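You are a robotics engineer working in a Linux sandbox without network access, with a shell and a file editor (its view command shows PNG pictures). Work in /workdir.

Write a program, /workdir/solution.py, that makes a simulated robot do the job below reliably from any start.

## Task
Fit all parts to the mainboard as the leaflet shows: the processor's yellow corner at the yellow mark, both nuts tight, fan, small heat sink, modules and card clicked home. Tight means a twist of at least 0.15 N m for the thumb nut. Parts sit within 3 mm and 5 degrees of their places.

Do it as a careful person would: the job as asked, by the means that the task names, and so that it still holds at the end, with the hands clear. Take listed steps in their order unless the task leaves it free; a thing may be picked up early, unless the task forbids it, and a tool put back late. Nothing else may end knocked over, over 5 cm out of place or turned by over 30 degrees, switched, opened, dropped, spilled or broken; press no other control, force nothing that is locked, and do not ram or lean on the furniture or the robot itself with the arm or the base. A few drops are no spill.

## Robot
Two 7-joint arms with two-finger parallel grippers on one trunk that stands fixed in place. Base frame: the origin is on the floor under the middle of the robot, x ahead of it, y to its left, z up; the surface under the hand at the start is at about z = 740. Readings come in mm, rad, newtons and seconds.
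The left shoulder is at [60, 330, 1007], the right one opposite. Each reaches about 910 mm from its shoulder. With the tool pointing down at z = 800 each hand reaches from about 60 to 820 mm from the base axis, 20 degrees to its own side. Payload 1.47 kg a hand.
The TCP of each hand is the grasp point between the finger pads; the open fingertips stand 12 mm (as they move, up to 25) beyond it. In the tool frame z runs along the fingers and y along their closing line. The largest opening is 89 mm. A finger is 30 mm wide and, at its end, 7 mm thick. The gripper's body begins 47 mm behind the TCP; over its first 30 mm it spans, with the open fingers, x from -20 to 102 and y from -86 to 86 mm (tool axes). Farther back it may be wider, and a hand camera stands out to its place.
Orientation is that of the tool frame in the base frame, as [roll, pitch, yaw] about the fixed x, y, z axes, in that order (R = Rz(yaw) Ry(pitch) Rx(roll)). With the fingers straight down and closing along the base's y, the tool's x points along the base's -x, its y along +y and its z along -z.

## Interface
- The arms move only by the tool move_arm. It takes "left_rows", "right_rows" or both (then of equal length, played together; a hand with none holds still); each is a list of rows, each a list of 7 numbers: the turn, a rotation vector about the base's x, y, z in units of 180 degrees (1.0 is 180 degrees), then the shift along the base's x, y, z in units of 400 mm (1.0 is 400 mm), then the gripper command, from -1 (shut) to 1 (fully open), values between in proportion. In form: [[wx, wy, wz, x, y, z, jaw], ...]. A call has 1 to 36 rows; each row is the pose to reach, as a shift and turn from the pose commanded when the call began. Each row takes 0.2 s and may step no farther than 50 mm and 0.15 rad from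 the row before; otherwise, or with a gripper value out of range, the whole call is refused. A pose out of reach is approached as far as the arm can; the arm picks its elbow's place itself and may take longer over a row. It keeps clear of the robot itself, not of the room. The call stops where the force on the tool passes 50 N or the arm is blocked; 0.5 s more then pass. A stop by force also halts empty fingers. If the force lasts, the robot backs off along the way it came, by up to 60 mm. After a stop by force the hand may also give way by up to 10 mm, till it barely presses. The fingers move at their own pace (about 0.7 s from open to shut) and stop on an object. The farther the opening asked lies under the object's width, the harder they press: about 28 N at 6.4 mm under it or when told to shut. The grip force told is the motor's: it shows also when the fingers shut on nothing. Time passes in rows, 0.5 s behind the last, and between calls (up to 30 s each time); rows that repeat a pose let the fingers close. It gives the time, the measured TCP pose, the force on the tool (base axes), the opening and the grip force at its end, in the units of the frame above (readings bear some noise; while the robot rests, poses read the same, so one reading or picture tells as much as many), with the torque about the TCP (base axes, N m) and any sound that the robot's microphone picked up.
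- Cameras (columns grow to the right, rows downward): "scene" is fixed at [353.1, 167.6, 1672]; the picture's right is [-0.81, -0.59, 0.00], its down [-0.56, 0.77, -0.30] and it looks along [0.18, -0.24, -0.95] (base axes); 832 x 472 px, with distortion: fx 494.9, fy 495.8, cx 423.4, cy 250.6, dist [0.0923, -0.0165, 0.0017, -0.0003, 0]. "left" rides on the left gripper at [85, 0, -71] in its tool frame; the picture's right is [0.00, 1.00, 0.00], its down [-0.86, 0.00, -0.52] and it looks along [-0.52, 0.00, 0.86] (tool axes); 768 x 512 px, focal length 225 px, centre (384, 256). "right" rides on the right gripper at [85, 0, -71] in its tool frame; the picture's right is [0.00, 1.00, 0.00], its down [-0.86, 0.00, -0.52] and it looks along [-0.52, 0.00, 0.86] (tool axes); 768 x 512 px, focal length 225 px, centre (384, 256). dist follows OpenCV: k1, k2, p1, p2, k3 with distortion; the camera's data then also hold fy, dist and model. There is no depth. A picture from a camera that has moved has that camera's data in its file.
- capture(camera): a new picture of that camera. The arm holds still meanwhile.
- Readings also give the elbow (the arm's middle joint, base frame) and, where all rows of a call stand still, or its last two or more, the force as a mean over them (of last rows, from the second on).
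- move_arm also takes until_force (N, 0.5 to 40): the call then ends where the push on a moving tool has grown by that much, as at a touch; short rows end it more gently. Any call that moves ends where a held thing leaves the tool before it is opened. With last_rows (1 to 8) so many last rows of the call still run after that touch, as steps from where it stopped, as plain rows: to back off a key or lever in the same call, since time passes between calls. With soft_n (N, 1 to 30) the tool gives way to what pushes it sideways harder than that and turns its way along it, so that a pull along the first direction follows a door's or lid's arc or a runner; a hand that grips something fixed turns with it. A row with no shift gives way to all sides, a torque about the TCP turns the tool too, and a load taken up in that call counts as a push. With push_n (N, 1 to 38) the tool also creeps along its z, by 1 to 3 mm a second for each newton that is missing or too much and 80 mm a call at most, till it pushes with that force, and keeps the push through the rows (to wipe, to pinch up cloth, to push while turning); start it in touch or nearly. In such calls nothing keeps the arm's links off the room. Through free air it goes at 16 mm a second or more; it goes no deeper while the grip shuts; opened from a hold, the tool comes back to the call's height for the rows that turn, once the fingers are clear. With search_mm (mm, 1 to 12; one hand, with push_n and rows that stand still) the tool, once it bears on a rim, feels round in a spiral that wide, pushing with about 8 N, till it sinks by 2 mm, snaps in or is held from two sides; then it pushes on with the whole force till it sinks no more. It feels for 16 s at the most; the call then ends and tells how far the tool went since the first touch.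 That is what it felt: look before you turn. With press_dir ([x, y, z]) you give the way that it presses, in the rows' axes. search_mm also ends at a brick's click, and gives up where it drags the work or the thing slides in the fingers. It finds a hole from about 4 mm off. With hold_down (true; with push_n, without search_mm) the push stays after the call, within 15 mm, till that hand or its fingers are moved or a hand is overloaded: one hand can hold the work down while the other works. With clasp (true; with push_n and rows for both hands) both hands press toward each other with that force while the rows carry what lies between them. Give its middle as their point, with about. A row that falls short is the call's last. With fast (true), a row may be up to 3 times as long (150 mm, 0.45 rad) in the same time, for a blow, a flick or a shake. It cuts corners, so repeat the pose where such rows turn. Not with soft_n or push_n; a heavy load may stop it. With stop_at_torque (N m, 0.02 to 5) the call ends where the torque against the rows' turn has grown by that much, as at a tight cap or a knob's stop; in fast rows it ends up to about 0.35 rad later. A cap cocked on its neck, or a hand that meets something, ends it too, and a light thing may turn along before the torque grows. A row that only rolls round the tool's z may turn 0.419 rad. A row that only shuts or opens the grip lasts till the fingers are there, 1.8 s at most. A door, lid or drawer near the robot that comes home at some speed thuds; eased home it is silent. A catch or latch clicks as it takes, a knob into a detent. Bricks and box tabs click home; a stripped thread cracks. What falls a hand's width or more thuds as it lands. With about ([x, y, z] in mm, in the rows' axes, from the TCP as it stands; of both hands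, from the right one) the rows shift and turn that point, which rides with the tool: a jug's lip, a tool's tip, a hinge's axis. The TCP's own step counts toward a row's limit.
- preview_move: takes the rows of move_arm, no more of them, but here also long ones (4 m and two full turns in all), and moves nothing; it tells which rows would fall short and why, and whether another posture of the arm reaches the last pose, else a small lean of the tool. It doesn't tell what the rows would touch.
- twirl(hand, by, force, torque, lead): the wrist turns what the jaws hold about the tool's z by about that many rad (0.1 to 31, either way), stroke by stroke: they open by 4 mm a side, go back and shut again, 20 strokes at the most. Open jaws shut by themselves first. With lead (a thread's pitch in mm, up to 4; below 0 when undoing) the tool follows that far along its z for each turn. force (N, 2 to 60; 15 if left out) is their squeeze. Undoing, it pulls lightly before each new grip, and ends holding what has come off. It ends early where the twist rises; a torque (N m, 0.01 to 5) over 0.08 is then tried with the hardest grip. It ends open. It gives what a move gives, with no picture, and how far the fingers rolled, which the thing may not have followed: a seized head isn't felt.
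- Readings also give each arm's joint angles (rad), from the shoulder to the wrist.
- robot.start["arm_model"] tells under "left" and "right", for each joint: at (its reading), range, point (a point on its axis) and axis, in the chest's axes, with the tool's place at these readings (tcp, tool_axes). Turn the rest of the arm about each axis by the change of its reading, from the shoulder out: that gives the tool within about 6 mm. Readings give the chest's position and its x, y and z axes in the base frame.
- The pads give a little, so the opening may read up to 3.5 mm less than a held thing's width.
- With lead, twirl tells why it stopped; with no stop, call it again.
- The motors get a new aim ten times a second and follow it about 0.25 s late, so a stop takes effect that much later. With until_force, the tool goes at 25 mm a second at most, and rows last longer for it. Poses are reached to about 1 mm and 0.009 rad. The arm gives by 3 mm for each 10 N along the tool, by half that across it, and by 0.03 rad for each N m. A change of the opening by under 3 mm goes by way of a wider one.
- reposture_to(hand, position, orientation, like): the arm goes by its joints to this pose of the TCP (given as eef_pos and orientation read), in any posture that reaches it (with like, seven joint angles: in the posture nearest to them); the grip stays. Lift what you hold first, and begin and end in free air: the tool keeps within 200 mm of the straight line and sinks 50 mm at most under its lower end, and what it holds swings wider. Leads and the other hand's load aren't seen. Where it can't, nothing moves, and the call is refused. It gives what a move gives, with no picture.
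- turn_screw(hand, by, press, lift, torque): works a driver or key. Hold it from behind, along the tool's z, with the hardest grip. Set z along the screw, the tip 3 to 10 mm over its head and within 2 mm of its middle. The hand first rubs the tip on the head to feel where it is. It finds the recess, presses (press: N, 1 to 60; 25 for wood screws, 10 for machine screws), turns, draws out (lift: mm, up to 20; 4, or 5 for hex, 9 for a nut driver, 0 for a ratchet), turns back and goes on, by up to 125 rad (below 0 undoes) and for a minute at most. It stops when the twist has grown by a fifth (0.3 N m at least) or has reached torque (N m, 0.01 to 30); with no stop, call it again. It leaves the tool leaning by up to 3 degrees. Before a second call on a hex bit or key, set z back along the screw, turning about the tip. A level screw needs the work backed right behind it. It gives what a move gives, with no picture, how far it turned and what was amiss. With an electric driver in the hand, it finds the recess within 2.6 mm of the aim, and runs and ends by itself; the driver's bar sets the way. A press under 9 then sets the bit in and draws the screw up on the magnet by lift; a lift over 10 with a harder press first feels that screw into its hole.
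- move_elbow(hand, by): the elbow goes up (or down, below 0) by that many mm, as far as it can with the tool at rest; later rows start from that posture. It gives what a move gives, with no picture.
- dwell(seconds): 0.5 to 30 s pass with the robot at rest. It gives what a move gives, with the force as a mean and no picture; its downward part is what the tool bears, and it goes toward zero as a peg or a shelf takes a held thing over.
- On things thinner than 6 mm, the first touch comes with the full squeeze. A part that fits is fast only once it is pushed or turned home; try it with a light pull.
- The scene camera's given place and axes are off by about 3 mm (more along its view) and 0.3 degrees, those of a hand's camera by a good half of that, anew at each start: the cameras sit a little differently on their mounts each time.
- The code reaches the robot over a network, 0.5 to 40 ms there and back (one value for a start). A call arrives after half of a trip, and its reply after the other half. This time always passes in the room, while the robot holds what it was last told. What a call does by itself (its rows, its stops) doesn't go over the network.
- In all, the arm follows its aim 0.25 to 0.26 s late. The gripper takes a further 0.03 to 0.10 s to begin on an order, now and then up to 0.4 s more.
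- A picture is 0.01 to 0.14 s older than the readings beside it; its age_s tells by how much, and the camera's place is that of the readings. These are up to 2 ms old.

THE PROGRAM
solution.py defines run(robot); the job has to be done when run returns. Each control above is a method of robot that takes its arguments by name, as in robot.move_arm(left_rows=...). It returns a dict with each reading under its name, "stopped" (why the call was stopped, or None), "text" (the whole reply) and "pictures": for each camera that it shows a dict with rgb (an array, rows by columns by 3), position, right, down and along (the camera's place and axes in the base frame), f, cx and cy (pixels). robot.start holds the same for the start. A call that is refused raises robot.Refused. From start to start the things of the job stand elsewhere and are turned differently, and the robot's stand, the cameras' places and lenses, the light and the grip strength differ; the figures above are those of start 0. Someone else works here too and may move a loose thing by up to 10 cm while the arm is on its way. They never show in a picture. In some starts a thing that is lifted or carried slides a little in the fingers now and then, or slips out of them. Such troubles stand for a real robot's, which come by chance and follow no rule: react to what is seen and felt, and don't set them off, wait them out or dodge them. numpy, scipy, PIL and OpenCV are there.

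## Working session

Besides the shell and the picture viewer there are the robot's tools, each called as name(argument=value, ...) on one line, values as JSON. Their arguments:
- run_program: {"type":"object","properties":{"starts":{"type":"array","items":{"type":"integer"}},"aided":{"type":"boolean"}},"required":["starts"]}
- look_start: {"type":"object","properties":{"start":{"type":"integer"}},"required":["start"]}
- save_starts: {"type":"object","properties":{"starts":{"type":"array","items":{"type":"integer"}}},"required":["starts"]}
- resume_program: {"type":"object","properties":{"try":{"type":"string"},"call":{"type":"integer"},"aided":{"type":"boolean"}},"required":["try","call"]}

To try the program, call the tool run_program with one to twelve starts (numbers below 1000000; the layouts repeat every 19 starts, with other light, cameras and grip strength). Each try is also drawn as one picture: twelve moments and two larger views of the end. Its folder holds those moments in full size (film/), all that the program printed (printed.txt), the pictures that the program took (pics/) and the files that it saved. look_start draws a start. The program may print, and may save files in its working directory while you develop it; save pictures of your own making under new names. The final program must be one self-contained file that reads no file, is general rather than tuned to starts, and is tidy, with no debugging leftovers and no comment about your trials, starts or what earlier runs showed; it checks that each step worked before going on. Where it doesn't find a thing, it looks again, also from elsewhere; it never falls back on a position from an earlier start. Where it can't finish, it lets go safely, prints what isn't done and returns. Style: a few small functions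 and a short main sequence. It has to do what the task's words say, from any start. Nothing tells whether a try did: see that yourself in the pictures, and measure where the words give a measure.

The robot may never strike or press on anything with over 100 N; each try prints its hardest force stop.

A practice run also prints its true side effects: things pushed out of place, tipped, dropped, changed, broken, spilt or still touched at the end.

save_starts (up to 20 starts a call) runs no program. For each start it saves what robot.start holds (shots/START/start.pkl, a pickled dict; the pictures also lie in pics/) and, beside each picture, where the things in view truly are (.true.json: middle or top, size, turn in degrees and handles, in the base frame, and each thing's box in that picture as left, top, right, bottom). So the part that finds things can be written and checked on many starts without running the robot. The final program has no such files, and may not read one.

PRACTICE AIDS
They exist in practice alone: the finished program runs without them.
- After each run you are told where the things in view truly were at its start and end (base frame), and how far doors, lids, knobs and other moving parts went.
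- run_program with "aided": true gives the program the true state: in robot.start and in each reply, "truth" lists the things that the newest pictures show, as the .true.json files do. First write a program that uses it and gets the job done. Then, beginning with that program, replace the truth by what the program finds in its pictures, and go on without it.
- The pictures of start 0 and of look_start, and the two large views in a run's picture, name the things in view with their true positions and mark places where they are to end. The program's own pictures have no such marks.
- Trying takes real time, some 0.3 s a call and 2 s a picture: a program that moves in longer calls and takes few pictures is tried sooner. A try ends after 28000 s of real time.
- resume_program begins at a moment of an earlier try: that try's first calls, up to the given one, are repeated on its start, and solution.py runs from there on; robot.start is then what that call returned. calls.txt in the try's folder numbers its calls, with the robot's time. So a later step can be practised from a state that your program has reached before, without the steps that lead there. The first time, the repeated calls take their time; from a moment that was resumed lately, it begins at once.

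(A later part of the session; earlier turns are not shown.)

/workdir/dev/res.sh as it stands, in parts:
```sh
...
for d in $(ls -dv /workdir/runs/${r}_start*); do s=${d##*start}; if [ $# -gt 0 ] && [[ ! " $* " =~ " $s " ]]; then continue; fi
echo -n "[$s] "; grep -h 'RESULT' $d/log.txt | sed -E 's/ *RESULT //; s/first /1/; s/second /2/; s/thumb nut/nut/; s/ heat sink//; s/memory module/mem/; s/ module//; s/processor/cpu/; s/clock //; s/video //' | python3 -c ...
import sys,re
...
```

run_program(starts=[0,2,4,13,1,3,5,6,7,9,10,12], aided=true)

```text
start 0: the program ran to its end; ended at 825 s after 473 calls; force stops 0; side effects: mb memory1 is still touched; picture: runs/012_start0/film.png
truly, at the start (base frame, mm): mainboard middle [491.0, -30.0, 762.0], turned 9.0 degrees; processor middle [435.0, -230.0, 761.0], turned -73.0 degrees; large heat sink middle [653.0, -185.0, 755.0], turned -75.0 degrees; clock cell middle [484.0, -213.0, 758.0], turned -73.0 degrees; thumb nut middle [443.0, -284.0, 764.0], turned -73.0 degrees; thumb nut middle [487.0, -271.0, 764.0], turned -73.0 degrees; processor fan middle [725.0, 149.0, 747.0], turned -12.0 degrees; small heat sink middle [664.0, 62.0, 749.0], turned 154.0 degrees; flash module middle [536.0, -225.0, 767.0], turned -73.0 degrees; video card middle [485.0, 115.0, 777.0], turned -3.0 degrees; memory module middle [489.0, 188.0, 764.0], turned -3.0 degrees; memory module middle [487.0, 153.0, 764.0], turned -3.0 degrees; card holder middle [487.0, 154.0, 749.0], turned -93.0 degrees; large red button middle [508.0, 410.0, 755.0], turned -90.0 degrees; parts holder middle [484.0, -240.0, 751.0], turned -73.0 degrees; large green button middle [568.0, 410.0, 755.0], turned -90.0 degrees
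truly, at the end (base frame, mm): mainboard middle [488.0, -32.0, 762.0], turned 10.0 degrees; large heat sink middle [485.0, -15.0, 782.0], turned 10.0 degrees; clock cell middle [411.0, 13.0, 767.0], turned 10.0 degrees; thumb nut middle [435.0, -23.0, 789.0], turned -40.0 degrees; thumb nut middle [534.0, -6.0, 790.0], turned 146.0 degrees; processor fan middle [485.0, -15.0, 799.0], turned 100.0 degrees; small heat sink middle [426.0, -58.0, 766.0], turned 100.0 degrees; flash module middle [545.0, 37.0, 775.0], turned 10.0 degrees; video card middle [476.0, 36.0, 786.0], turned 10.0 degrees; memory module middle [488.0, 187.0, 764.0], turned -2.0 degrees; memory module middle [400.0, 318.0, 940.0], turned 52.0 degrees; blue lead middle [468.0, -373.0, 742.0]; parts holder middle [484.0, -241.0, 751.0], turned -73.0 degrees; large red button middle [508.0, 410.0, 755.0], turned -90.0 degrees; large blue button middle [508.0, 470.0, 755.0], turned -90.0 degrees; large green button middle [568.0, 410.0, 755.0], turned -90.0 degrees
Stopped, because the first memory module does not go in. Not done: first memory module, second memory module

start 2: the program ran to its end; ended at 894 s after 497 calls; force stops 0; side effects: none; picture: runs/012_start2/film.png
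truly, at the start (base frame, mm): mainboard middle [565.0, -25.0, 762.0], turned -95.0 degrees; processor middle [424.0, -167.0, 761.0], turned -95.0 degrees; large heat sink middle [636.0, -233.0, 755.0], turned -84.0 degrees; clock cell middle [476.0, -170.0, 758.0], turned -95.0 degrees; thumb nut middle [411.0, -220.0, 764.0], turned -95.0 degrees; thumb nut middle [457.0, -224.0, 764.0], turned -95.0 degrees; processor fan middle [717.0, 125.0, 747.0], turned -82.0 degrees; small heat sink middle [637.0, 175.0, 749.0], turned 163.0 degrees; flash module middle [519.0, -199.0, 767.0], turned -95.0 degrees; video card middle [509.0, 103.0, 777.0], turned 0.0 degrees; memory module middle [510.0, 176.0, 764.0], turned 0.0 degrees; memory module middle [510.0, 141.0, 764.0], turned 0.0 degrees; parts holder middle [465.0, -195.0, 751.0], turned -95.0 degrees; card holder middle [510.0, 141.0, 749.0], turned -90.0 degrees; large red button middle [508.0, 410.0, 755.0], turned -90.0 degrees; large green button middle [568.0, 410.0, 755.0], turned -90.0 degrees
truly, at the end (base frame, mm): mainboard middle [557.0, -30.0, 762.0], turned -98.0 degrees; large heat sink middle [574.0, -32.0, 782.0], turned -98.0 degrees; clock cell middle [624.0, 29.0, 767.0], turned -98.0 degrees; thumb nut middle [582.0, 17.0, 789.0], turned -61.0 degrees; thumb nut middle [568.0, -82.0, 790.0], turned 107.0 degrees; processor fan middle [574.0, -31.0, 799.0], turned -98.0 degrees; small heat sink middle [551.0, 37.0, 766.0], turned -98.0 degrees; flash module middle [605.0, -106.0, 775.0], turned -98.0 degrees; video card middle [626.0, -40.0, 786.0], turned -98.0 degrees; memory module middle [491.0, -21.0, 773.0], turned -98.0 degrees; memory module middle [516.0, -24.0, 773.0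], turned -98.0 degrees; blue lead middle [468.0, -373.0, 742.0]; large red button middle [508.0, 410.0, 755.0], turned -90.0 degrees; parts holder middle [463.0, -195.0, 751.0], turned -95.0 degrees; large blue button middle [508.0, 470.0, 755.0], turned -90.0 degrees; large green button middle [568.0, 410.0, 755.0], turned -90.0 degrees

start 4: the program ran to its end; ended at 778 s after 454 calls; force stops 0; side effects: mb small is still touched; picture: runs/012_start4/film.png
truly, at the start (base frame, mm): mainboard middle [544.0, 19.0, 762.0], turned -80.0 degrees; processor middle [448.0, -136.0, 761.0], turned -91.0 degrees; large heat sink middle [680.0, -174.0, 755.0], turned 3.0 degrees; clock cell middle [500.0, -135.0, 758.0], turned -91.0 degrees; thumb nut middle [439.0, -190.0, 764.0], turned -91.0 degrees; thumb nut middle [485.0, -191.0, 764.0], turned -91.0 degrees; processor fan middle [627.0, 181.0, 747.0], turned -25.0 degrees; small heat sink middle [721.0, 148.0, 749.0], turned -57.0 degrees; flash module middle [546.0, -163.0, 767.0], turned -91.0 degrees; video card middle [476.0, 162.0, 777.0], turned -4.0 degrees; memory module middle [481.0, 235.0, 764.0], turned -4.0 degrees; memory module middle [479.0, 200.0, 764.0], turned -4.0 degrees; parts holder middle [492.0, -161.0, 751.0], turned -91.0 degrees; blue lead middle [468.0, -323.0, 742.0]; blue plug middle [591.0, -284.0, 746.0], turned -90.0 degrees; card holder middle [479.0, 200.0, 749.0], turned -94.0 degrees
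truly, at the end (base frame, mm): mainboard middle [539.0, 18.0, 762.0], turned -79.0 degrees; large heat sink middle [557.0, 23.0, 782.0], turned 101.0 degrees; clock cell middle [501.0, -136.0, 758.0], turned -91.0 degrees; thumb nut middle [547.0, 71.0, 789.0], turned 13.0 degrees; thumb nut middle [566.0, -27.0, 789.0], turned -46.0 degrees; processor fan middle [557.0, 23.0, 800.0], turned -80.0 degrees; small heat sink middle [399.0, 318.0, 942.0], turned 44.0 degrees; flash module middle [546.0, -163.0, 767.0], turned -91.0 degrees; video card middle [476.0, 162.0, 777.0], turned -4.0 degrees; memory module middle [481.0, 235.0, 764.0], turned -4.0 degrees; memory module middle [479.0, 200.0, 764.0], turned -4.0 degrees; blue lead middle [468.0, -323.0, 742.0]; red lead middle [467.0, -437.0, 742.0]; card holder middle [479.0, 200.0, 749.0], turned -94.0 degrees; parts holder middle [492.0, -162.0, 751.0], turned -91.0 degrees; blue plug middle [591.0, -284.0, 746.0], turned -90.0 degrees
Stopped, because the small heat sink does not go in. Not done: small heat sink, flash module, clock cell, video card, first memory module, second memory module

start 13: the program ran to its end; ended at 856 s after 475 calls; force stops 0; side effects: none; picture: runs/012_start13/film.png
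truly, at the start (base frame, mm): mainboard middle [550.0, -37.0, 762.0], turned -94.0 degrees; processor middle [499.0, -203.0, 761.0], turned -82.0 degrees; large heat sink middle [712.0, -212.0, 755.0], turned 175.0 degrees; clock cell middle [550.0, -194.0, 758.0], turned -82.0 degrees; thumb nut middle [498.0, -257.0, 764.0], turned -82.0 degrees; thumb nut middle [544.0, -251.0, 764.0], turned -82.0 degrees; processor fan middle [730.0, 156.0, 747.0], turned 87.0 degrees; small heat sink middle [605.0, 147.0, 749.0], turned -134.0 degrees; flash module middle [599.0, -213.0, 767.0], turned -82.0 degrees; video card middle [465.0, 106.0, 777.0], turned 5.0 degrees; memory module middle [460.0, 179.0, 764.0], turned 5.0 degrees; memory module middle [462.0, 144.0, 764.0], turned 5.0 degrees; parts holder middle [546.0, -221.0, 751.0], turned -82.0 degrees; blue plug middle [591.0, -334.0, 746.0], turned -90.0 degrees; blue lead middle [468.0, -373.0, 742.0]; card holder middle [462.0, 144.0, 749.0], turned -85.0 degrees
truly, at the end (base frame, mm): mainboard middle [549.0, -37.0, 762.0], turned -93.0 degrees; large heat sink middle [567.0, -37.0, 782.0], turned -93.0 degrees; clock cell middle [611.0, 28.0, 766.0], turned -94.0 degrees; thumb nut middle [570.0, 12.0, 789.0], turned -25.0 degrees; thumb nut middle [564.0, -88.0, 790.0], turned 102.0 degrees; processor fan middle [567.0, -37.0, 799.0], turned 87.0 degrees; small heat sink middle [538.0, 30.0, 766.0], turned -93.0 degrees; flash module middle [603.0, -109.0, 775.0], turned -94.0 degrees; video card middle [619.0, -41.0, 786.0], turned -93.0 degrees; memory module middle [483.0, -33.0, 773.0], turned -93.0 degrees; memory module middle [507.0, -35.0, 774.0], turned -94.0 degrees; blue lead middle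 [468.0, -373.0, 742.0]; parts holder middle [546.0, -221.0, 751.0], turned -82.0 degrees; blue plug middle [591.0, -334.0, 746.0], turned -90.0 degrees; red lead middle [467.0, -487.0, 742.0]; card holder middle [463.0, 144.0, 749.0], turned -85.0 degrees

start 1: the program ran to its end; ended at 640 s after 361 calls; force stops 0; side effects: none; picture: runs/012_start1/film.png
truly, at the start (base frame, mm): mainboard middle [541.0, -25.0, 762.0], turned -87.0 degrees; processor middle [442.0, -175.0, 761.0], turned -111.0 degrees; large heat sink middle [664.0, -225.0, 755.0], turned -6.0 degrees; clock cell middle [491.0, -192.0, 758.0], turned -111.0 degrees; thumb nut middle [415.0, -223.0, 764.0], turned -111.0 degrees; thumb nut middle [457.0, -239.0, 764.0], turned -111.0 degrees; processor fan middle [665.0, 201.0, 747.0], turned -135.0 degrees; small heat sink middle [748.0, 7.0, 749.0], turned 121.0 degrees; flash module middle [524.0, -233.0, 767.0], turned -111.0 degrees; video card middle [526.0, 109.0, 777.0], turned 5.0 degrees; memory module middle [519.0, 181.0, 764.0], turned 5.0 degrees; memory module middle [522.0, 146.0, 764.0], turned 5.0 degrees; parts holder middle [474.0, -214.0, 751.0], turned -111.0 degrees; blue plug middle [590.0, -334.0, 746.0], turned -90.0 degrees; blue lead middle [467.0, -373.0, 742.0]; card holder middle [522.0, 147.0, 749.0], turned -85.0 degrees
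truly, at the end (base frame, mm): mainboard middle [541.0, -25.0, 762.0], turned -87.0 degrees; processor middle [476.0, -139.0, 750.0], turned -109.0 degrees; large heat sink middle [661.0, -217.0, 755.0], turned -4.0 degrees; clock cell middle [579.0, -21.0, 762.0], turned -1.0 degrees; thumb nut middle [474.0, -161.0, 758.0], turned -144.0 degrees; thumb nut middle [549.0, -163.0, 750.0], turned 107.0 degrees; processor fan middle [626.0, 89.0, 755.0], turned -124.0 degrees; small heat sink middle [678.0, 15.0, 749.0], turned 134.0 degrees; flash module middle [571.0, -136.0, 743.0], turned -111.0 degrees; video card middle [527.0, 97.0, 756.0], turned 4.0 degrees; memory module middle [511.0, 126.0, 756.0], turned 4.0 degrees; memory module middle [512.0, 32.0, 769.0], turned -80.0 degrees; blue lead middle [467.0, -373.0, 742.0]; large red button middle [508.0, 410.0, 755.0], turned -90.0 degrees; parts holder middle [472.0, -214.0, 751.0], turned -111.0 degrees; large blue button middle [508.0, 470.0, 755.0], turned -90.0 degrees

start 3: the program ran to its end; ended at 722 s after 383 calls; force stops 0; side effects: none; picture: runs/012_start3/film.png
truly, at the start (base frame, mm): mainboard middle [622.0, -76.0, 762.0], turned -96.0 degrees; processor middle [482.0, -233.0, 761.0], turned -113.0 degrees; large heat sink middle [754.0, -252.0, 755.0], turned 47.0 degrees; clock cell middle [530.0, -252.0, 758.0], turned -113.0 degrees; thumb nut middle [453.0, -280.0, 764.0], turned -113.0 degrees; thumb nut middle [495.0, -298.0, 764.0], turned -113.0 degrees; processor fan middle [692.0, 77.0, 747.0], turned -149.0 degrees; small heat sink middle [770.0, 16.0, 749.0], turned 117.0 degrees; flash module middle [562.0, -294.0, 767.0], turned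 -113.0 degrees; video card middle [529.0, 61.0, 777.0], turned -8.0 degrees; memory module middle [539.0, 133.0, 764.0], turned -8.0 degrees; memory module middle [534.0, 99.0, 764.0], turned -8.0 degrees; card holder middle [534.0, 99.0, 749.0], turned -98.0 degrees; parts holder middle [513.0, -273.0, 751.0], turned -113.0 degrees; large red button middle [558.0, 360.0, 755.0], turned -90.0 degrees; blue lead middle [518.0, -423.0, 742.0]
truly, at the end (base frame, mm): mainboard middle [622.0, -76.0, 762.0], turned -96.0 degrees; processor middle [540.0, -174.0, 748.0], turned -101.0 degrees; large heat sink middle [670.0, -254.0, 755.0], turned 47.0 degrees; clock cell middle [530.0, -252.0, 758.0], turned -113.0 degrees; thumb nut middle [454.0, -280.0, 764.0], turned -113.0 degrees; thumb nut middle [509.0, -197.0, 758.0], turned -88.0 degrees; processor fan middle [699.0, 59.0, 747.0], turned -153.0 degrees; small heat sink middle [763.0, 15.0, 749.0], turned 107.0 degrees; flash module middle [615.0, -227.0, 759.0], turned -104.0 degrees; video card middle [529.0, 63.0, 777.0], turned -8.0 degrees; memory module middle [442.0, -38.0, 743.0], turned -27.0 degrees; memory module middle [511.0, 43.0, 749.0], turned -7.0 degrees; parts holder middle [513.0, -273.0, 751.0], turned -113.0 degrees; large red button middle [558.0, 360.0, 755.0], turned -90.0 degrees; blue lead middle [518.0, -423.0, 742.0]; large blue button middle [558.0, 420.0, 755.0], turned -90.0 degrees

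start 5: the program ran to its end; ended at 660 s after 386 calls; force stops 0; side effects: none; picture: runs/012_start5/film.png
truly, at the start (base frame, mm): mainboard middle [559.0, -33.0, 762.0], turned -99.0 degrees; processor middle [484.0, -184.0, 761.0], turned -88.0 degrees; large heat sink middle [698.0, -228.0, 755.0], turned 131.0 degrees; clock cell middle [536.0, -181.0, 758.0], turned -88.0 degrees; thumb nut middle [477.0, -238.0, 764.0], turned -88.0 degrees; thumb nut middle [523.0, -237.0, 764.0], turned -88.0 degrees; processor fan middle [618.0, 135.0, 747.0], turned 126.0 degrees; small heat sink middle [738.0, 63.0, 749.0], turned -83.0 degrees; flash module middle [583.0, -205.0, 767.0], turned -88.0 degrees; video card middle [481.0, 105.0, 777.0], turned -1.0 degrees; memory module middle [482.0, 178.0, 764.0], turned -1.0 degrees; memory module middle [482.0, 143.0, 764.0], turned -1.0 degrees; parts holder middle [529.0, -207.0, 751.0], turned -88.0 degrees; blue lead middle [468.0, -373.0, 742.0]; card holder middle [482.0, 143.0, 749.0], turned -91.0 degrees; blue plug middle [591.0, -334.0, 746.0], turned -90.0 degrees
truly, at the end (base frame, mm): mainboard middle [559.0, -33.0, 762.0], turned -99.0 degrees; processor middle [485.0, -181.0, 761.0], turned -89.0 degrees; large heat sink middle [697.0, -224.0, 755.0], turned 123.0 degrees; clock cell middle [535.0, -181.0, 758.0], turned -89.0 degrees; thumb nut middle [483.0, -240.0, 772.0], turned -76.0 degrees; thumb nut middle [523.0, -237.0, 764.0], turned -87.0 degrees; processor fan middle [615.0, 143.0, 747.0], turned 114.0 degrees; small heat sink middle [582.0, 113.0, 753.0], turned -65.0 degrees; flash module middle [579.0, -79.0, 771.0], turned 34.0 degrees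; video card middle [491.0, 76.0, 760.0], turned -3.0 degrees; memory module middle [536.0, 212.0, 743.0], turned -5.0 degrees; memory module middle [454.0, 16.0, 743.0], turned -94.0 degrees; blue lead middle [468.0, -373.0, 742.0]; large red button middle [508.0, 410.0, 755.0], turned -90.0 degrees; large blue button middle [508.0, 470.0, 755.0], turned -90.0 degrees; parts holder middle [528.0, -207.0, 751.0], turned -89.0 degrees

start 6: the program ran to its end; ended at 619 s after 353 calls; force stops 0; side effects: none; picture: runs/012_start6/film.png
truly, at the start (base frame, mm): mainboard middle [600.0, -29.0, 762.0], turned -86.0 degrees; processor middle [421.0, -209.0, 761.0], turned -80.0 degrees; large heat sink middle [659.0, -221.0, 755.0], turned -137.0 degrees; clock cell middle [471.0, -198.0, 758.0], turned -80.0 degrees; thumb nut middle [422.0, -264.0, 764.0], turned -80.0 degrees; thumb nut middle [467.0, -256.0, 764.0], turned -80.0 degrees; processor fan middle [734.0, 161.0, 747.0], turned 95.0 degrees; small heat sink middle [741.0, 25.0, 749.0], turned 78.0 degrees; flash module middle [521.0, -216.0, 767.0], turned -80.0 degrees; video card middle [484.0, 118.0, 777.0], turned -3.0 degrees; memory module middle [488.0, 190.0, 764.0], turned -3.0 degrees; memory module middle [486.0, 155.0, 764.0], turned -3.0 degrees; blue plug middle [591.0, -334.0, 746.0], turned -90.0 degrees; parts holder middle [468.0, -225.0, 751.0], turned -80.0 degrees; card holder middle [486.0, 156.0, 749.0], turned -93.0 degrees; blue lead middle [468.0, -373.0, 742.0]
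truly, at the end (base frame, mm): mainboard middle [600.0, -29.0, 762.0], turned -86.0 degrees; processor middle [501.0, -137.0, 746.0], turned -76.0 degrees; large heat sink middle [659.0, -221.0, 755.0], turned -137.0 degrees; clock cell middle [574.0, 115.0, 742.0], turned 132.0 degrees; thumb nut middle [444.0, -243.0, 757.0], turned 171.0 degrees; thumb nut middle [623.0, -193.0, 749.0], turned -96.0 degrees; processor fan middle [653.0, 34.0, 774.0], turned 153.0 degrees; small heat sink middle [741.0, 28.0, 749.0], turned 80.0 degrees; flash module middle [506.0, -218.0, 757.0], turned -80.0 degrees; video card middle [484.0, 116.0, 777.0], turned -3.0 degrees; memory module middle [482.0, -27.0, 755.0], turned -33.0 degrees; memory module middle [502.0, 135.0, 756.0], turned -3.0 degrees; blue lead middle [468.0, -373.0, 742.0]; parts holder middle [468.0, -225.0, 751.0], turned -80.0 degrees; large red button middle [508.0, 410.0, 755.0], turned -90.0 degrees; large blue button middle [508.0, 470.0, 755.0], turned -90.0 degrees

start 7: the program ran to its end; ended at 734 s after 394 calls; force stops 0; side effects: none; picture: runs/012_start7/film.png
truly, at the start (base frame, mm): mainboard middle [588.0, -36.0, 762.0], turned -91.0 degrees; processor middle [446.0, -191.0, 761.0], turned -98.0 degrees; large heat sink middle [680.0, -213.0, 755.0], turned 79.0 degrees; clock cell middle [497.0, -196.0, 758.0], turned -98.0 degrees; thumb nut middle [430.0, -243.0, 764.0], turned -98.0 degrees; thumb nut middle [476.0, -250.0, 764.0], turned -98.0 degrees; processor fan middle [699.0, 161.0, 747.0], turned -7.0 degrees; small heat sink middle [657.0, 86.0, 749.0], turned -74.0 degrees; flash module middle [539.0, -228.0, 767.0], turned -98.0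 degrees; video card middle [528.0, 103.0, 777.0], turned -9.0 degrees; memory module middle [539.0, 175.0, 764.0], turned -9.0 degrees; memory module middle [534.0, 140.0, 764.0], turned -9.0 degrees; parts holder middle [486.0, -221.0, 751.0], turned -98.0 degrees; blue plug middle [591.0, -334.0, 746.0], turned -90.0 degrees; blue lead middle [468.0, -373.0, 742.0]; blue plug middle [591.0, -412.0, 746.0], turned -90.0 degrees
truly, at the end (base frame, mm): mainboard middle [588.0, -36.0, 762.0], turned -91.0 degrees; processor middle [529.0, -157.0, 746.0], turned 83.0 degrees; large heat sink middle [678.0, -213.0, 755.0], turned 80.0 degrees; clock cell middle [511.0, -186.0, 758.0], turned -102.0 degrees; thumb nut middle [494.0, -151.0, 756.0], turned -96.0 degrees; thumb nut middle [513.0, -227.0, 758.0], turned 16.0 degrees; processor fan middle [664.0, 85.0, 765.0], turned 25.0 degrees; small heat sink middle [658.0, 85.0, 749.0], turned -74.0 degrees; flash module middle [650.0, -153.0, 743.0], turned 35.0 degrees; video card middle [645.0, 128.0, 763.0], turned 39.0 degrees; memory module middle [539.0, 158.0, 758.0], turned -9.0 degrees; memory module middle [535.0, 124.0, 757.0], turned -14.0 degrees; blue lead middle [468.0, -373.0, 742.0]; large red button middle [508.0, 410.0, 755.0], turned -90.0 degrees; parts holder middle [487.0, -221.0, 751.0], turned -98.0 degrees; large blue button middle [508.0, 470.0, 755.0], turned -90.0 degrees

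start 9: the program ran to its end; ended at 641 s after 353 calls; force stops 0; side effects: none; picture: runs/012_start9/film.png
truly, at the start (base frame, mm): mainboard middle [624.0, 24.0, 762.0], turned -92.0 degrees; processor middle [504.0, -170.0, 761.0], turned -97.0 degrees; large heat sink middle [711.0, -166.0, 755.0], turned 38.0 degrees; clock cell middle [556.0, -174.0, 758.0], turned -97.0 degrees; thumb nut middle [489.0, -223.0, 764.0], turned -97.0 degrees; thumb nut middle [535.0, -228.0, 764.0], turned -97.0 degrees; processor fan middle [744.0, 211.0, 747.0], turned 102.0 degrees; small heat sink middle [791.0, -11.0, 749.0], turned 158.0 degrees; flash module middle [598.0, -205.0, 767.0], turned -97.0 degrees; video card middle [613.0, 175.0, 777.0], turned -1.0 degrees; memory module middle [614.0, 248.0, 764.0], turned -1.0 degrees; memory module middle [614.0, 213.0, 764.0], turned -1.0 degrees; parts holder middle [545.0, -199.0, 751.0], turned -97.0 degrees; blue lead middle [518.0, -323.0, 742.0]; card holder middle [614.0, 214.0, 749.0], turned -91.0 degrees; blue plug middle [641.0, -284.0, 746.0], turned -90.0 degrees
truly, at the end (base frame, mm): mainboard middle [624.0, 24.0, 762.0], turned -92.0 degrees; processor middle [629.0, -49.0, 767.0], turned -45.0 degrees; large heat sink middle [706.0, -117.0, 755.0], turned 57.0 degrees; clock cell middle [657.0, 12.0, 770.0], turned -92.0 degrees; thumb nut middle [576.0, -137.0, 750.0], turned -109.0 degrees; thumb nut middle [656.0, -130.0, 750.0], turned 59.0 degrees; processor fan middle [797.0, 148.0, 747.0], turned 105.0 degrees; small heat sink middle [816.0, 95.0, 749.0], turned 79.0 degrees; flash module middle [681.0, -222.0, 743.0], turned -153.0 degrees; video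 card middle [725.0, 61.0, 756.0], turned -80.0 degrees; memory module middle [614.0, 249.0, 764.0], turned -1.0 degrees; memory module middle [614.0, 213.0, 764.0], turned -1.0 degrees; blue lead middle [518.0, -323.0, 742.0]; red lead middle [517.0, -437.0, 742.0]; parts holder middle [544.0, -199.0, 751.0], turned -97.0 degrees; card holder middle [614.0, 214.0, 749.0], turned -91.0 degrees

start 10: the program ran to its end; ended at 756 s after 424 calls; force stops 0; side effects: none; picture: runs/012_start10/film.png
truly, at the start (base frame, mm): mainboard middle [597.0, 58.0, 762.0], turned -86.0 degrees; processor middle [504.0, -94.0, 761.0], turned -84.0 degrees; large heat sink middle [756.0, 6.0, 755.0], turned 107.0 degrees; clock cell middle [556.0, -87.0, 758.0], turned -84.0 degrees; thumb nut middle [502.0, -149.0, 764.0], turned -84.0 degrees; thumb nut middle [548.0, -144.0, 764.0], turned -84.0 degrees; processor fan middle [771.0, 231.0, 747.0], turned 26.0 degrees; small heat sink middle [783.0, 167.0, 749.0], turned 2.0 degrees; flash module middle [604.0, -108.0, 767.0], turned -84.0 degrees; video card middle [601.0, 214.0, 777.0], turned -8.0 degrees; memory module middle [611.0, 286.0, 764.0], turned -8.0 degrees; memory module middle [606.0, 251.0, 764.0], turned -8.0 degrees; parts holder middle [551.0, -114.0, 751.0], turned -84.0 degrees; blue lead middle [518.0, -273.0, 742.0]; blue plug middle [641.0, -234.0, 746.0], turned -90.0 degrees; blue plug middle [641.0, -312.0, 746.0], turned -90.0 degrees
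truly, at the end (base frame, mm): mainboard middle [597.0, 58.0, 762.0], turned -86.0 degrees; processor middle [502.0, -92.0, 761.0], turned -85.0 degrees; large heat sink middle [745.0, 5.0, 755.0], turned 107.0 degrees; clock cell middle [595.0, 2.0, 765.0], turned -88.0 degrees; thumb nut middle [572.0, -211.0, 749.0], turned 6.0 degrees; thumb nut middle [555.0, -181.0, 756.0], turned 131.0 degrees; processor fan middle [659.0, 107.0, 774.0], turned 79.0 degrees; small heat sink middle [693.0, 153.0, 753.0], turned -166.0 degrees; flash module middle [658.0, -54.0, 743.0], turned -91.0 degrees; video card middle [601.0, 216.0, 777.0], turned -8.0 degrees; memory module middle [611.0, 287.0, 764.0], turned -8.0 degrees; memory module middle [570.0, 193.0, 753.0], turned -34.0 degrees; blue lead middle [518.0, -273.0, 742.0]; red lead middle [517.0, -387.0, 742.0]; card holder middle [606.0, 251.0, 749.0], turned -98.0 degrees; blue plug middle [641.0, -312.0, 746.0], turned -90.0 degrees

start 12: the program ran to its end; ended at 664 s after 368 calls; force stops 0; side effects: none; picture: runs/012_start12/film.png
truly, at the start (base frame, mm): mainboard middle [566.0, -16.0, 762.0], turned -90.0 degrees; processor middle [457.0, -175.0, 761.0], turned -78.0 degrees; large heat sink middle [676.0, -200.0, 755.0], turned -92.0 degrees; clock cell middle [507.0, -163.0, 758.0], turned -78.0 degrees; thumb nut middle [460.0, -230.0, 764.0], turned -78.0 degrees; thumb nut middle [505.0, -220.0, 764.0], turned -78.0 degrees; processor fan middle [732.0, 124.0, 747.0], turned 153.0 degrees; small heat sink middle [736.0, 17.0, 749.0], turned -45.0 degrees; flash module middle [558.0, -179.0, 767.0], turned -78.0 degrees; video card middle [521.0, 105.0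, 777.0], turned -3.0 degrees; memory module middle [525.0, 178.0, 764.0], turned -3.0 degrees; memory module middle [523.0, 143.0, 764.0], turned -3.0 degrees; parts holder middle [505.0, -190.0, 751.0], turned -78.0 degrees; blue plug middle [590.0, -334.0, 746.0], turned -90.0 degrees; blue lead middle [467.0, -373.0, 742.0]; card holder middle [523.0, 143.0, 749.0], turned -93.0 degrees
truly, at the end (base frame, mm): mainboard middle [566.0, -16.0, 762.0], turned -90.0 degrees; processor middle [557.0, -61.0, 761.0], turned -87.0 degrees; large heat sink middle [678.0, -200.0, 755.0], turned -83.0 degrees; clock cell middle [544.0, -117.0, 742.0], turned -123.0 degrees; thumb nut middle [503.0, -208.0, 758.0], turned 108.0 degrees; thumb nut middle [504.0, -221.0, 764.0], turned -79.0 degrees; processor fan middle [613.0, 15.0, 773.0], turned -116.0 degrees; small heat sink middle [726.0, 2.0, 753.0], turned -43.0 degrees; flash module middle [584.0, -146.0, 759.0], turned -82.0 degrees; video card middle [522.0, 108.0, 777.0], turned -2.0 degrees; memory module middle [507.0, 32.0, 766.0], turned 4.0 degrees; memory module middle [462.0, 15.0, 746.0], turned -88.0 degrees; blue lead middle [467.0, -373.0, 742.0]; large red button middle [508.0, 410.0, 755.0], turned -90.0 degrees; parts holder middle [504.0, -190.0, 751.0], turned -79.0 degrees; large blue button middle [508.0, 470.0, 755.0], turned -90.0 degrees
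```

```bash
cd /workdir; for s in 0 2 4 13; do echo == $s; grep -h 'EXP\|RESULT [^is]' runs/012_start$s/log.txt | sed -E 's/ +/ /g; s/\| *heard:/heard/' | cut -c1-330; done
```

```text
== 0
 EXP processor off [0. 0. 0.] touch [ 0. 0.1 -1.1 0.2 -0. 0.3] False
 RESULT press_down processor -0.3
 EXP large heat sink off [-1.2 -1. -0. ] touch [-1.5 -1.2 14.2 -0. 0.1 0.1] False
 EXP search 18s [-2.7 -1.3 -2.3 -0.2 -0.5 -0.2] [0.2 0.6 6.4] False || the right tool went since the first touch: [-2.3, -1.2, -1.2]
 EXP large heat sink off [0. 0. 0.] touch [ 0.7 -0.2 -0.9 -0.1 -0.3 -0. ] False
 RESULT unconfirmed large heat sink
 EXP first thumb nut off [-0.1 -1.5 0. ] touch [ 0. -0.9 5.4 -0. 0.1 0. ] False
 EXP search 8s [ 0.3 -0.5 -1. -0.1 0.8 -0.4] [-0.1 -1.7 7.1] False stopped in row 2 (right hand): it sank and bears again, or is held from two sides; the commanded pose is now the measured one || the right tool went since the first touch: [-0.6, -0.4, -0.1] | stopped in row 2 (right hand): it sank and bears again, or is held fro
 EXP second thumb nut off [-1.5 -0.1 -0. ] touch [-1.2 -0.7 5.3 -0.3 0.1 -0.1] False
 EXP search 3s [-0. -0.2 -1.9 -0.1 0.1 -0.1] [-2.2 -1.6 5.4] False stopped in row 2 (right hand): it sank and bears again, or is held from two sides; the commanded pose is now the measured one || the right tool went since the first touch: [-1.2, -0.5, -6.6] | stopped in row 2 (right hand): it sank and bears again, or is held fro
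 EXP fan off [-1.5 0.1 -0. ] touch [-0.8 0.1 1. 0.1 -0.1 0. ] False
 EXP search 2s [-0.5 0.4 0.2 -0.1 0.5 0. ] [-2. 0.8 7.9] True stopped in row 2 (left hand): it sank and bears again, or is held from two sides; the commanded pose is now the measured one || the left tool went since the first touch: [-0.5, -0.5, -0.8] heard snap | stopped in row 2 (left hand): it sank and bears again, or is held 
 EXP small heat sink off [-1.5 -0.3 -0. ] touch [-1.2 -1.1 5.1 -0. -0.2 -0.2] False
 EXP search 5s [ 0.3 0.3 0. 0.1 -0.2 -0.2] [-0.1 1.2 7.2] True stopped in row 2 (left hand): it sank and bears again, or is held from two sides; the commanded pose is now the measured one || the left tool went since the first touch: [-1.2, 1.8, -4.8] heard snap | stopped in row 2 (left hand): it sank and bears again, or is held 
 EXP flash module off [ 1.1 -1. -0. ] touch [-0. -0.2 6.3 0.2 0.1 0. ] False
 EXP search 3s [ 0.1 0. -1.3 -0. 0.1 0. ] [-2.3 -0.2 7. ] True stopped in row 2 (right hand): it sank and bears again, or is held from two sides; the commanded pose is now the measured one || the right tool went since the first touch: [-0.1, 0.2, -5.6] heard snap | stopped in row 2 (right hand): it sank and bears again, or is he
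 EXP clock cell off [0.9 0.9 0.7] touch [-0.3 0.8 0.4 -0. -0.1 -0.1] False
 EXP video card off [-0.5 -1.4 -0. ] touch [-0.1 0.1 7.8 0.3 -0.1 0.3] False
 EXP search 4s [-0.2 0.2 -0.2 -0.1 0.2 -0.1] [-0.1 2.4 8.7] True stopped in row 2 (left hand): it sank and bears again, or is held from two sides; the commanded pose is now the measured one || the left tool went since the first touch: [0.2, 0.7, -6.5] heard snap | stopped in row 2 (left hand): it sank and bears again, or is held
 EXP first memory module off [-1.5 -0.1 0. ] touch [-1.7 0.1 13.6 -0.1 0.2 -0.3] False
 EXP search 5s [-1.9 0.5 5.4 1.3 1. -0.7] [-0.2 1.2 9.9] False stopped in row 2 (left hand): it sank and bears again, or is held from two sides; the commanded pose is now the measured one || the left tool went since the first touch: [0.4, 0.0, -7.2] | stopped in row 2 (left hand): it sank and bears again, or is held from two sid
 EXP first memory module off [0. 0. 0.] touch [ 1.6 0.2 9.6 0.1 -0.1 -0. ] False
 EXP search 6s [ 1.4 -0.7 3.3 1. -1.8 0.9] [0.1 1.4 9.8] False stopped in row 2 (left hand): it sank and bears again, or is held from two sides; the commanded pose is now the measured one || the left tool went since the first touch: [-0.9, -0.9, -5.5] | stopped in row 2 (left hand): it sank and bears again, or is held from two s
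 EXP first memory module off [0. 0. 0.] touch [ 1.4 0.2 6.4 0.1 -0.1 -0.2] False
 EXP search 8s [ 1.4 -0.2 4.6 -2.2 -0.3 0.1] [0.4 0.6 7.7] False stopped in row 2 (left hand): it sank and bears again, or is held from two sides; the commanded pose is now the measured one || the left tool went since the first touch: [-0.3, 1.3, -1.6] | stopped in row 2 (left hand): it sank and bears again, or is held from two 
 EXP first memory module off [0. 0. 0.] touch [1.3 0.4 9.8 0.1 0.1 0.2] False
 EXP search 5s [ 1.1 -0.1 4. 0.2 -0.8 0.2] [0.9 0.4 9.7] False stopped in row 2 (left hand): it sank and bears again, or is held from two sides; the commanded pose is now the measured one || the left tool went since the first touch: [-0.5, -0.7, -5.1] | stopped in row 2 (left hand): it sank and bears again, or is held from two s
 EXP first memory module off [0. 0. 0.] touch [ 1.3 0. 10. 0.1 -0.1 -0.3] False
 EXP search 9s [ 1. -0.6 4. 0.5 -0.3 0.8] [ 0.8 -0.1 8.9] False stopped in row 2 (left hand): it sank and bears again, or is held from two sides; the commanded pose is now the measured one || the left tool went since the first touch: [-0.2, -0.8, -5.0] | stopped in row 2 (left hand): it sank and bears again, or is held from two 
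 EXP first memory module off [0. 0. 0.] touch [ 1.5 -0.1 2.6 -0.2 -0.1 -0.2] False
 EXP search 5s [ 1.5 -0.2 -3.4 0.7 -0.9 0.7] [0.6 0.2 9.8] False stopped in row 2 (left hand): it sank and bears again, or is held from two sides; the commanded pose is now the measured one || the left tool went since the first touch: [-0.4, -1.0, -5.3] | stopped in row 2 (left hand): it sank and bears again, or is held from two
== 2
 EXP processor off [0. 0. 0.] touch [ 0.5 -0.8 0.1 -0.3 0.2 0. ] False
 RESULT press_down processor -0.2
 EXP large heat sink off [-2.2 -0.4 -0. ] touch [-2.6 -1. 14.6 0.1 -0. 0.1] False
 EXP search 5s [-0.1 -0.3 -0.3 0. 0.2 -0.5] [-0.2 -0.2 4.6] False stopped in row 2 (right hand): it sank and bears again, or is held from two sides; the commanded pose is now the measured one || the right tool went since the first touch: [0.2, -2.7, -15.2] | stopped in row 2 (right hand): it sank and bears again, or is held from
 EXP first thumb nut off [-0.8 2. -0. ] touch [-0.6 1.1 5.2 -0.1 0.1 -0.2] False
 EXP search 18s [-3.3 -3.8 -1.8 0.2 -0.6 -0.2] [ 0.2 -0.5 7.4] False || the right tool went since the first touch: [-3.7, -3.9, -0.7]
 EXP first thumb nut off [0. 0. 0.] touch [-0. 0.4 -0.7 -0.1 -0.1 -0.1] False
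 EXP second thumb nut off [ 1.1 -1.9 0. ] touch [ 1.1 -1.9 6.7 0. -0.2 0.1] False
 EXP search 8s [-0.5 -0.9 -1. 0. -0.5 -1.1] [-0.6 0.7 6.7] False stopped in row 2 (right hand): it sank and bears again, or is held from two sides; the commanded pose is now the measured one || the right tool went since the first touch: [-1.3, -0.5, -0.3] | stopped in row 2 (right hand): it sank and bears again, or is held from 
 EXP fan off [-1.4 1.7 -0. ] touch [-0.2 1.7 5.8 0.2 -0. 0.1] False
 EXP search 5s [-1.9 -0.7 -0.5 -0.2 -0.6 0. ] [-1.4 0.2 6.8] True stopped in row 2 (left hand): it sank and bears again, or is held from two sides; the commanded pose is now the measured one || the left tool went since the first touch: [-2.3, 2.6, -6.2] heard snap | stopped in row 2 (left hand): it sank and bears again, or is he
 EXP small heat sink off [-1.6 -1.5 0. ] touch [-0.9 -0.4 1.2 0.1 -0. 0.1] False
 EXP search 2s [-0.4 0. -0.1 0. -0. 0.1] [-1.2 3.1 6.6] True stopped in row 2 (left hand): it sank and bears again, or is held from two sides; the commanded pose is now the measured one || the left tool went since the first touch: [0.4, 0.4, -0.8] heard snap | stopped in row 2 (left hand): it sank and bears again, or is held fro
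 EXP flash module off [ 2.2 -0. 0. ] touch [ 2.1 0.5 7.2 -0.1 0. -0.2] False
 EXP search 3s [-0.9 -0.2 -1.8 -0.6 0.6 0.1] [-1.7 0.9 6.9] True stopped in row 2 (right hand): it sank and bears again, or is held from two sides; the commanded pose is now the measured one || the right tool went since the first touch: [-0.1, 1.9, -8.9] heard snap | stopped in row 2 (right hand): it sank and bears again, or is 
 EXP clock cell off [ 1.5 1.5 -0.6] touch [ 3.8 -1.3 -0.7 0.1 0.1 0.1] False
 EXP search 7s [-1.5 0.2 0.5 -0.6 -1. -1.1] [-0.6 -1.6 7. ] False stopped in row 2 (right hand): it sank and bears again, or is held from two sides; the commanded pose is now the measured one || the right tool went since the first touch: [-2.2, -3.2, -5.0] | stopped in row 2 (right hand): it sank and bears again, or is held from
 EXP video card off [-1. 2. 0.] touch [ 0.1 0.4 7.1 -0.4 -0.1 -0.1] False
 EXP search 4s [ 0.2 0.3 -0.5 0.4 0.1 0.1] [-2.5 0.3 8.5] True stopped in row 2 (left hand): it sank and bears again, or is held from two sides; the commanded pose is now the measured one || the left tool went since the first touch: [-0.8, -0.1, -6.6] heard snap | stopped in row 2 (left hand): it sank and bears again, or is held
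 EXP first memory module off [-2.1 -0.6 -0. ] touch [-2.5 0.4 11.5 -0.2 0. 0.1] False
 EXP search 4s [ 0.6 0.8 0.7 -0.2 -3. 0.7] [-1.2 1. 10.4] False stopped in row 2 (left hand): it sank and bears again, or is held from two sides; the commanded pose is now the measured one || the left tool went since the first touch: [0.3, -0.9, -10.1] | stopped in row 2 (left hand): it sank and bears again, or is held from two 
 EXP first memory module off [0. 0. 0.] touch [ 0.4 0. 10.3 0.1 0.1 0.1] False
 EXP search 17s [ 0.4 -0.5 3.3 -0.6 -0.8 -0.2] [0.7 0.4 8. ] False || the left tool went since the first touch: [-0.6, 0.6, -5.0]
 EXP first memory module off [0. 0. 0.] touch [ 0.3 0.5 11.6 -0.1 0.1 0.1] False
 EXP search 17s [ 0.2 -0.7 5.2 -1. -0.3 1.8] [0.9 0.3 8. ] False || the left tool went since the first touch: [-1.2, 0.6, -4.4]
 EXP first memory module off [0. 0. 0.] touch [-0.2 0.4 12.8 0.1 -0. -0.2] False
 EXP search 17s [-0.6 -0.3 1.5 -0.2 -1.8 -0.2] [0.8 0.2 8. ] True stopped in row 2 (left hand): it sank and bears again, or is held from two sides; the commanded pose is now the measured one || the left tool went since the first touch: [-0.7, 1.7, -8.3] heard snap | stopped in row 2 (left hand): it sank and bears again, or is he
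 EXP second memory module off [ 2. -0.9 0. ] touch [ 1.4 -1.1 11.7 -0.1 0.2 0.2] False
 EXP search 3s [ 1.2 -4.5 3.5 -0.8 0.1 -1.8] [-1.9 3.3 8.2] False stopped in row 2 (left hand): it sank and bears again, or is held from two sides; the commanded pose is now the measured one || the left tool went since the first touch: [-3.0, 0.4, -7.6] | stopped in row 2 (left hand): it sank and bears again, or is held from two
 EXP second memory module off [0. 0. 0.] touch [-0.1 0.6 8. -0.1 0.1 0.1] False
 EXP search 15s [-0.2 -0.4 -2.5 -0.2 0.5 -0.1] [0.4 0.4 8. ] True stopped in row 2 (left hand): it sank and bears again, or is held from two sides; the commanded pose is now the measured one || the left tool went since the first touch: [-1.2, 0.0, -8.6] heard snap | stopped in row 2 (left hand): it sank and bears again, or is he
== 4
 EXP processor off [0. 0. 0.] touch [-1.1 1. -2.1 0. -0.1 0.1] False
 RESULT press_down processor -0.2
 EXP large heat sink off [-1.5 -2.6 0. ] touch [-1.6 -2.9 14.7 0.1 0. 0.1] False
 EXP search 8s [ 0.6 -0.8 -0.3 -0.3 -0.8 -0. ] [-0.1 -0.2 5.6] False stopped in row 2 (right hand): it sank and bears again, or is held from two sides; the commanded pose is now the measured one || the right tool went since the first touch: [-3.3, 0.8, -15.1] | stopped in row 2 (right hand): it sank and bears again, or is held f
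 EXP first thumb nut off [ 3. -0.3 -0. ] touch [ 2.7 -0.1 6.7 0. -0. -0.2] False
 EXP search 7s [ 0.8 0.5 -0.7 -0.2 1. 0.1] [ 1.2 -0.6 6.6] False stopped in row 2 (right hand): it sank and bears again, or is held from two sides; the commanded pose is now the measured one || the right tool went since the first touch: [-0.7, -0.6, -0.1] | stopped in row 2 (right hand): it sank and bears again, or is held from 
 EXP second thumb nut off [ 2.8 -1. 0. ] touch [ 3.4 -0.3 6.8 0. 0.1 -0.2] False
 EXP search 7s [-0.2 0.1 -0.7 -0.2 -0.7 0.1] [ 0.2 -0.9 6.8] False stopped in row 2 (right hand): it sank and bears again, or is held from two sides; the commanded pose is now the measured one || the right tool went since the first touch: [-4.4, 0.2, -7.7] | stopped in row 2 (right hand): it sank and bears again, or is held from
 EXP fan off [-1. 2.8 0. ] touch [-0. 3.1 5.2 -0.1 -0. -0.2] False
 EXP search 5s [-2.1 0.3 -1.2 -0.3 -0.2 0. ] [-0.6 0. 6.9] True stopped in row 2 (left hand): it sank and bears again, or is held from two sides; the commanded pose is now the measured one || the left tool went since the first touch: [-3.6, 2.2, -6.2] heard snap | stopped in row 2 (left hand): it sank and bears again, or is held
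 EXP small heat sink off [ 2.6 1.4 -0. ] touch [ 2.4 2.6 4.9 -0.2 -0.1 0.3] False
 EXP search 17s [ 0.8 0.1 2.5 -0.1 0.5 0.8] [-0.6 0.7 7.7] False || the left tool went since the first touch: [0.6, 3.2, -2.2]
 EXP small heat sink off [0. 0. 0.] touch [-0.2 -0.4 2.4 -0. -0.2 0.2] False
 EXP search 8s [ 0.4 -0.3 2.9 -0.3 1.9 -0.3] [-1.2 0.4 7.9] False stopped in row 2 (left hand): it sank and bears again, or is held from two sides; the commanded pose is now the measured one || the left tool went since the first touch: [-1.8, -0.3, 0.5] | stopped in row 2 (left hand): it sank and bears again, or is held from two
 EXP small heat sink off [0. 0. 0.] touch [-0.2 0.2 3.7 0.1 0.1 0.1] False
 EXP search 17s [ 2. -1.2 2.5 1.3 -1. 0.8] [-1.1 0.1 7.5] False || the left tool went since the first touch: [-2.2, 1.8, -1.0]
 EXP small heat sink off [0. 0. 0.] touch [ 1.9 -0.6 4.9 -0.1 0.1 0.1] False
 EXP search 8s [-0.4 -0.6 2.3 0. -1. 0.1] [0.5 0.9 7.9] False stopped in row 2 (left hand): it sank and bears again, or is held from two sides; the commanded pose is now the measured one || the left tool went since the first touch: [2.3, 0.6, -2.3] | stopped in row 2 (left hand): it sank and bears again, or is held from two side
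 EXP small heat sink off [0. 0. 0.] touch [-1.4 0.1 4.8 0.1 -0.1 0.1] False
 EXP search 11s [-0.1 -0.8 2. -0.4 -1.7 -0.4] [0.1 0.4 7.9] False stopped in row 2 (left hand): it sank and bears again, or is held from two sides; the commanded pose is now the measured one || the left tool went since the first touch: [-0.9, 0.8, -2.4] | stopped in row 2 (left hand): it sank and bears again, or is held from two
 EXP small heat sink off [0. 0. 0.] touch [ 0.5 0.2 2.5 0.1 -0.1 0. ] False
 EXP search 17s [-0.1 -1. 2.7 1. 0.2 1. ] [-0.2 -0.8 7.8] False || the left tool went since the first touch: [0.2, 1.4, 0.3]
== 13
 EXP processor off [0. 0. 0.] touch [-0. 1. 0.2 -0.2 -0.1 0.1] False
 RESULT press_down processor -0.1
 EXP large heat sink off [-1.6 -1.5 0. ] touch [-1.9 -2.2 14.5 0. 0. 0.1] False
 EXP search 5s [ 0.9 -0.1 -0.5 0. 0. -0.3] [-0.4 -0.5 4.8] False stopped in row 2 (right hand): it sank and bears again, or is held from two sides; the commanded pose is now the measured one || the right tool went since the first touch: [-2.5, 2.4, -15.2] | stopped in row 2 (right hand): it sank and bears again, or is held from 
 RESULT unconfirmed large heat sink
 EXP first thumb nut off [ 1.5 -1.7 0. ] touch [ 1.1 -0.8 5.8 -0.1 -0. -0.1] False
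 EXP search 2s [ 0.4 -0.5 -0.3 0.2 0.4 0. ] [-3. 0.4 4.4] False stopped in row 2 (right hand): it sank and bears again, or is held from two sides; the commanded pose is now the measured one || the right tool went since the first touch: [-0.6, 0.1, -6.1] | stopped in row 2 (right hand): it sank and bears again, or is held from tw
 EXP second thumb nut off [-0.9 2. 0. ] touch [-0.2 0.2 -0.5 -0.1 -0.3 0.2] False
 EXP fan off [2.2 0.3 0. ] touch [2.8 1. 5.3 0.2 0.1 0.1] False
 EXP search 2s [ 1.8 0.8 -0.4 -0.1 0.5 0.1] [-1.1 -0.4 5.3] True stopped in row 2 (left hand): it sank and bears again, or is held from two sides; the commanded pose is now the measured one || the left tool went since the first touch: [0.2, -0.1, -0.8] heard snap | stopped in row 2 (left hand): it sank and bears again, or is hel
 EXP small heat sink off [ 1.9 1.1 -0. ] touch [ 1.5 -0. 4.9 0.1 -0.1 -0.1] False
 EXP search 5s [-0.8 0.4 -0.2 -0.1 0.1 0.2] [-0.6 0.9 7.1] True stopped in row 2 (left hand): it sank and bears again, or is held from two sides; the commanded pose is now the measured one || the left tool went since the first touch: [-2.7, 1.1, -4.6] heard snap | stopped in row 2 (left hand): it sank and bears again, or is held
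 EXP flash module off [0.6 2.1 0. ] touch [ 0.2 0.3 4.7 0. 0.2 -0. ] False
 EXP search 3s [ 0. 0.3 -3. 0.7 -0.2 -0.4] [-2.7 0.4 7.5] True stopped in row 2 (right hand): it sank and bears again, or is held from two sides; the commanded pose is now the measured one || the right tool went since the first touch: [-0.5, 0.3, -6.2] heard snap | stopped in row 2 (right hand): it sank and bears again, or is he
 EXP clock cell off [-0. -1.5 1.6] touch [ 8.6 -0.4 1.8 -0.3 -0.2 -0. ] False
 EXP search 8s [-1.3 0. -0.3 -0.4 0.4 0.6] [ 0.7 -0.3 7.1] False stopped in row 2 (right hand): it sank and bears again, or is held from two sides; the commanded pose is now the measured one || the right tool went since the first touch: [0.8, 1.4, -0.1] | stopped in row 2 (right hand): it sank and bears again, or is held from tw
 EXP video card off [-0.2 2.2 0. ] touch [ 0.3 2.2 8.8 -0. -0. -0. ] False
 EXP search 5s [ 0. 0.1 -0.5 -0.5 0.2 0.1] [-0.8 1. 8.6] True stopped in row 2 (left hand): it sank and bears again, or is held from two sides; the commanded pose is now the measured one || the left tool went since the first touch: [-1.9, 0.4, -9.0] heard snap | stopped in row 2 (left hand): it sank and bears again, or is held f
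 EXP first memory module off [1.1 1.9 0. ] touch [ 0.7 2.9 11.4 0. 0. -0.2] False
 EXP search 18s [ 0.3 0.6 1.5 -1. 0. 0.3] [-0.9 1. 7.8] False || the left tool went since the first touch: [-1.8, 0.2, -2.6]
 EXP first memory module off [0. 0. 0.] touch [ 0.1 0.7 8.6 0.1 -0.2 0.4] False
 EXP search 9s [ 0. -0. 2.2 0.1 -0.8 -0.7] [-0.1 -0.2 8.6] False stopped in row 2 (left hand): it sank and bears again, or is held from two sides; the commanded pose is now the measured one || the left tool went since the first touch: [-1.2, 0.6, -4.7] | stopped in row 2 (left hand): it sank and bears again, or is held from two 
 EXP first memory module off [0. 0. 0.] touch [ 0.3 0. 8.9 -0.2 -0.2 0.1] False
 EXP search 10s [ 0.2 0. -0.9 0.6 -0.6 -0.2] [ 0.4 -0.4 8.6] True stopped in row 2 (left hand): it sank and bears again, or is held from two sides; the commanded pose is now the measured one || the left tool went since the first touch: [-1.4, 0.4, -7.6] heard snap | stopped in row 2 (left hand): it sank and bears again, or is he
 EXP second memory module off [0.1 2.2 0. ] touch [ 0. 1.6 4.6 -0.3 -0.2 0.1] False
 EXP search 6s [-0.2 0.5 0.9 0.7 -0.2 -0.6] [-1.1 0.6 7.4] False stopped in row 2 (left hand): it sank and bears again, or is held from two sides; the commanded pose is now the measured one || the left tool went since the first touch: [-1.8, 0.1, -1.3] | stopped in row 2 (left hand): it sank and bears again, or is held from two 
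 EXP second memory module off [0. 0. 0.] touch [-0.1 1. 8.5 0.2 -0.1 0.2] False
 EXP search 18s [-0.2 0.6 1.8 1. 0.7 -0.5] [-0.3 -0.1 7.8] False || the left tool went since the first touch: [-1.1, -0.3, -1.8]
 EXP second memory module off [0. 0. 0.] touch [ 0.1 0.1 6.9 -0.2 0. 0.1] False
 EXP search 9s [-0.3 0. -3.6 -3.3 0.6 0.1] [0.1 1.1 9.2] True stopped in row 2 (left hand): it sank and bears again, or is held from two sides; the commanded pose is now the measured one || the left tool went since the first touch: [1.7, -0.3, -8.3] heard snap | stopped in row 2 (left hand): it sank and bears again, or is held f
```

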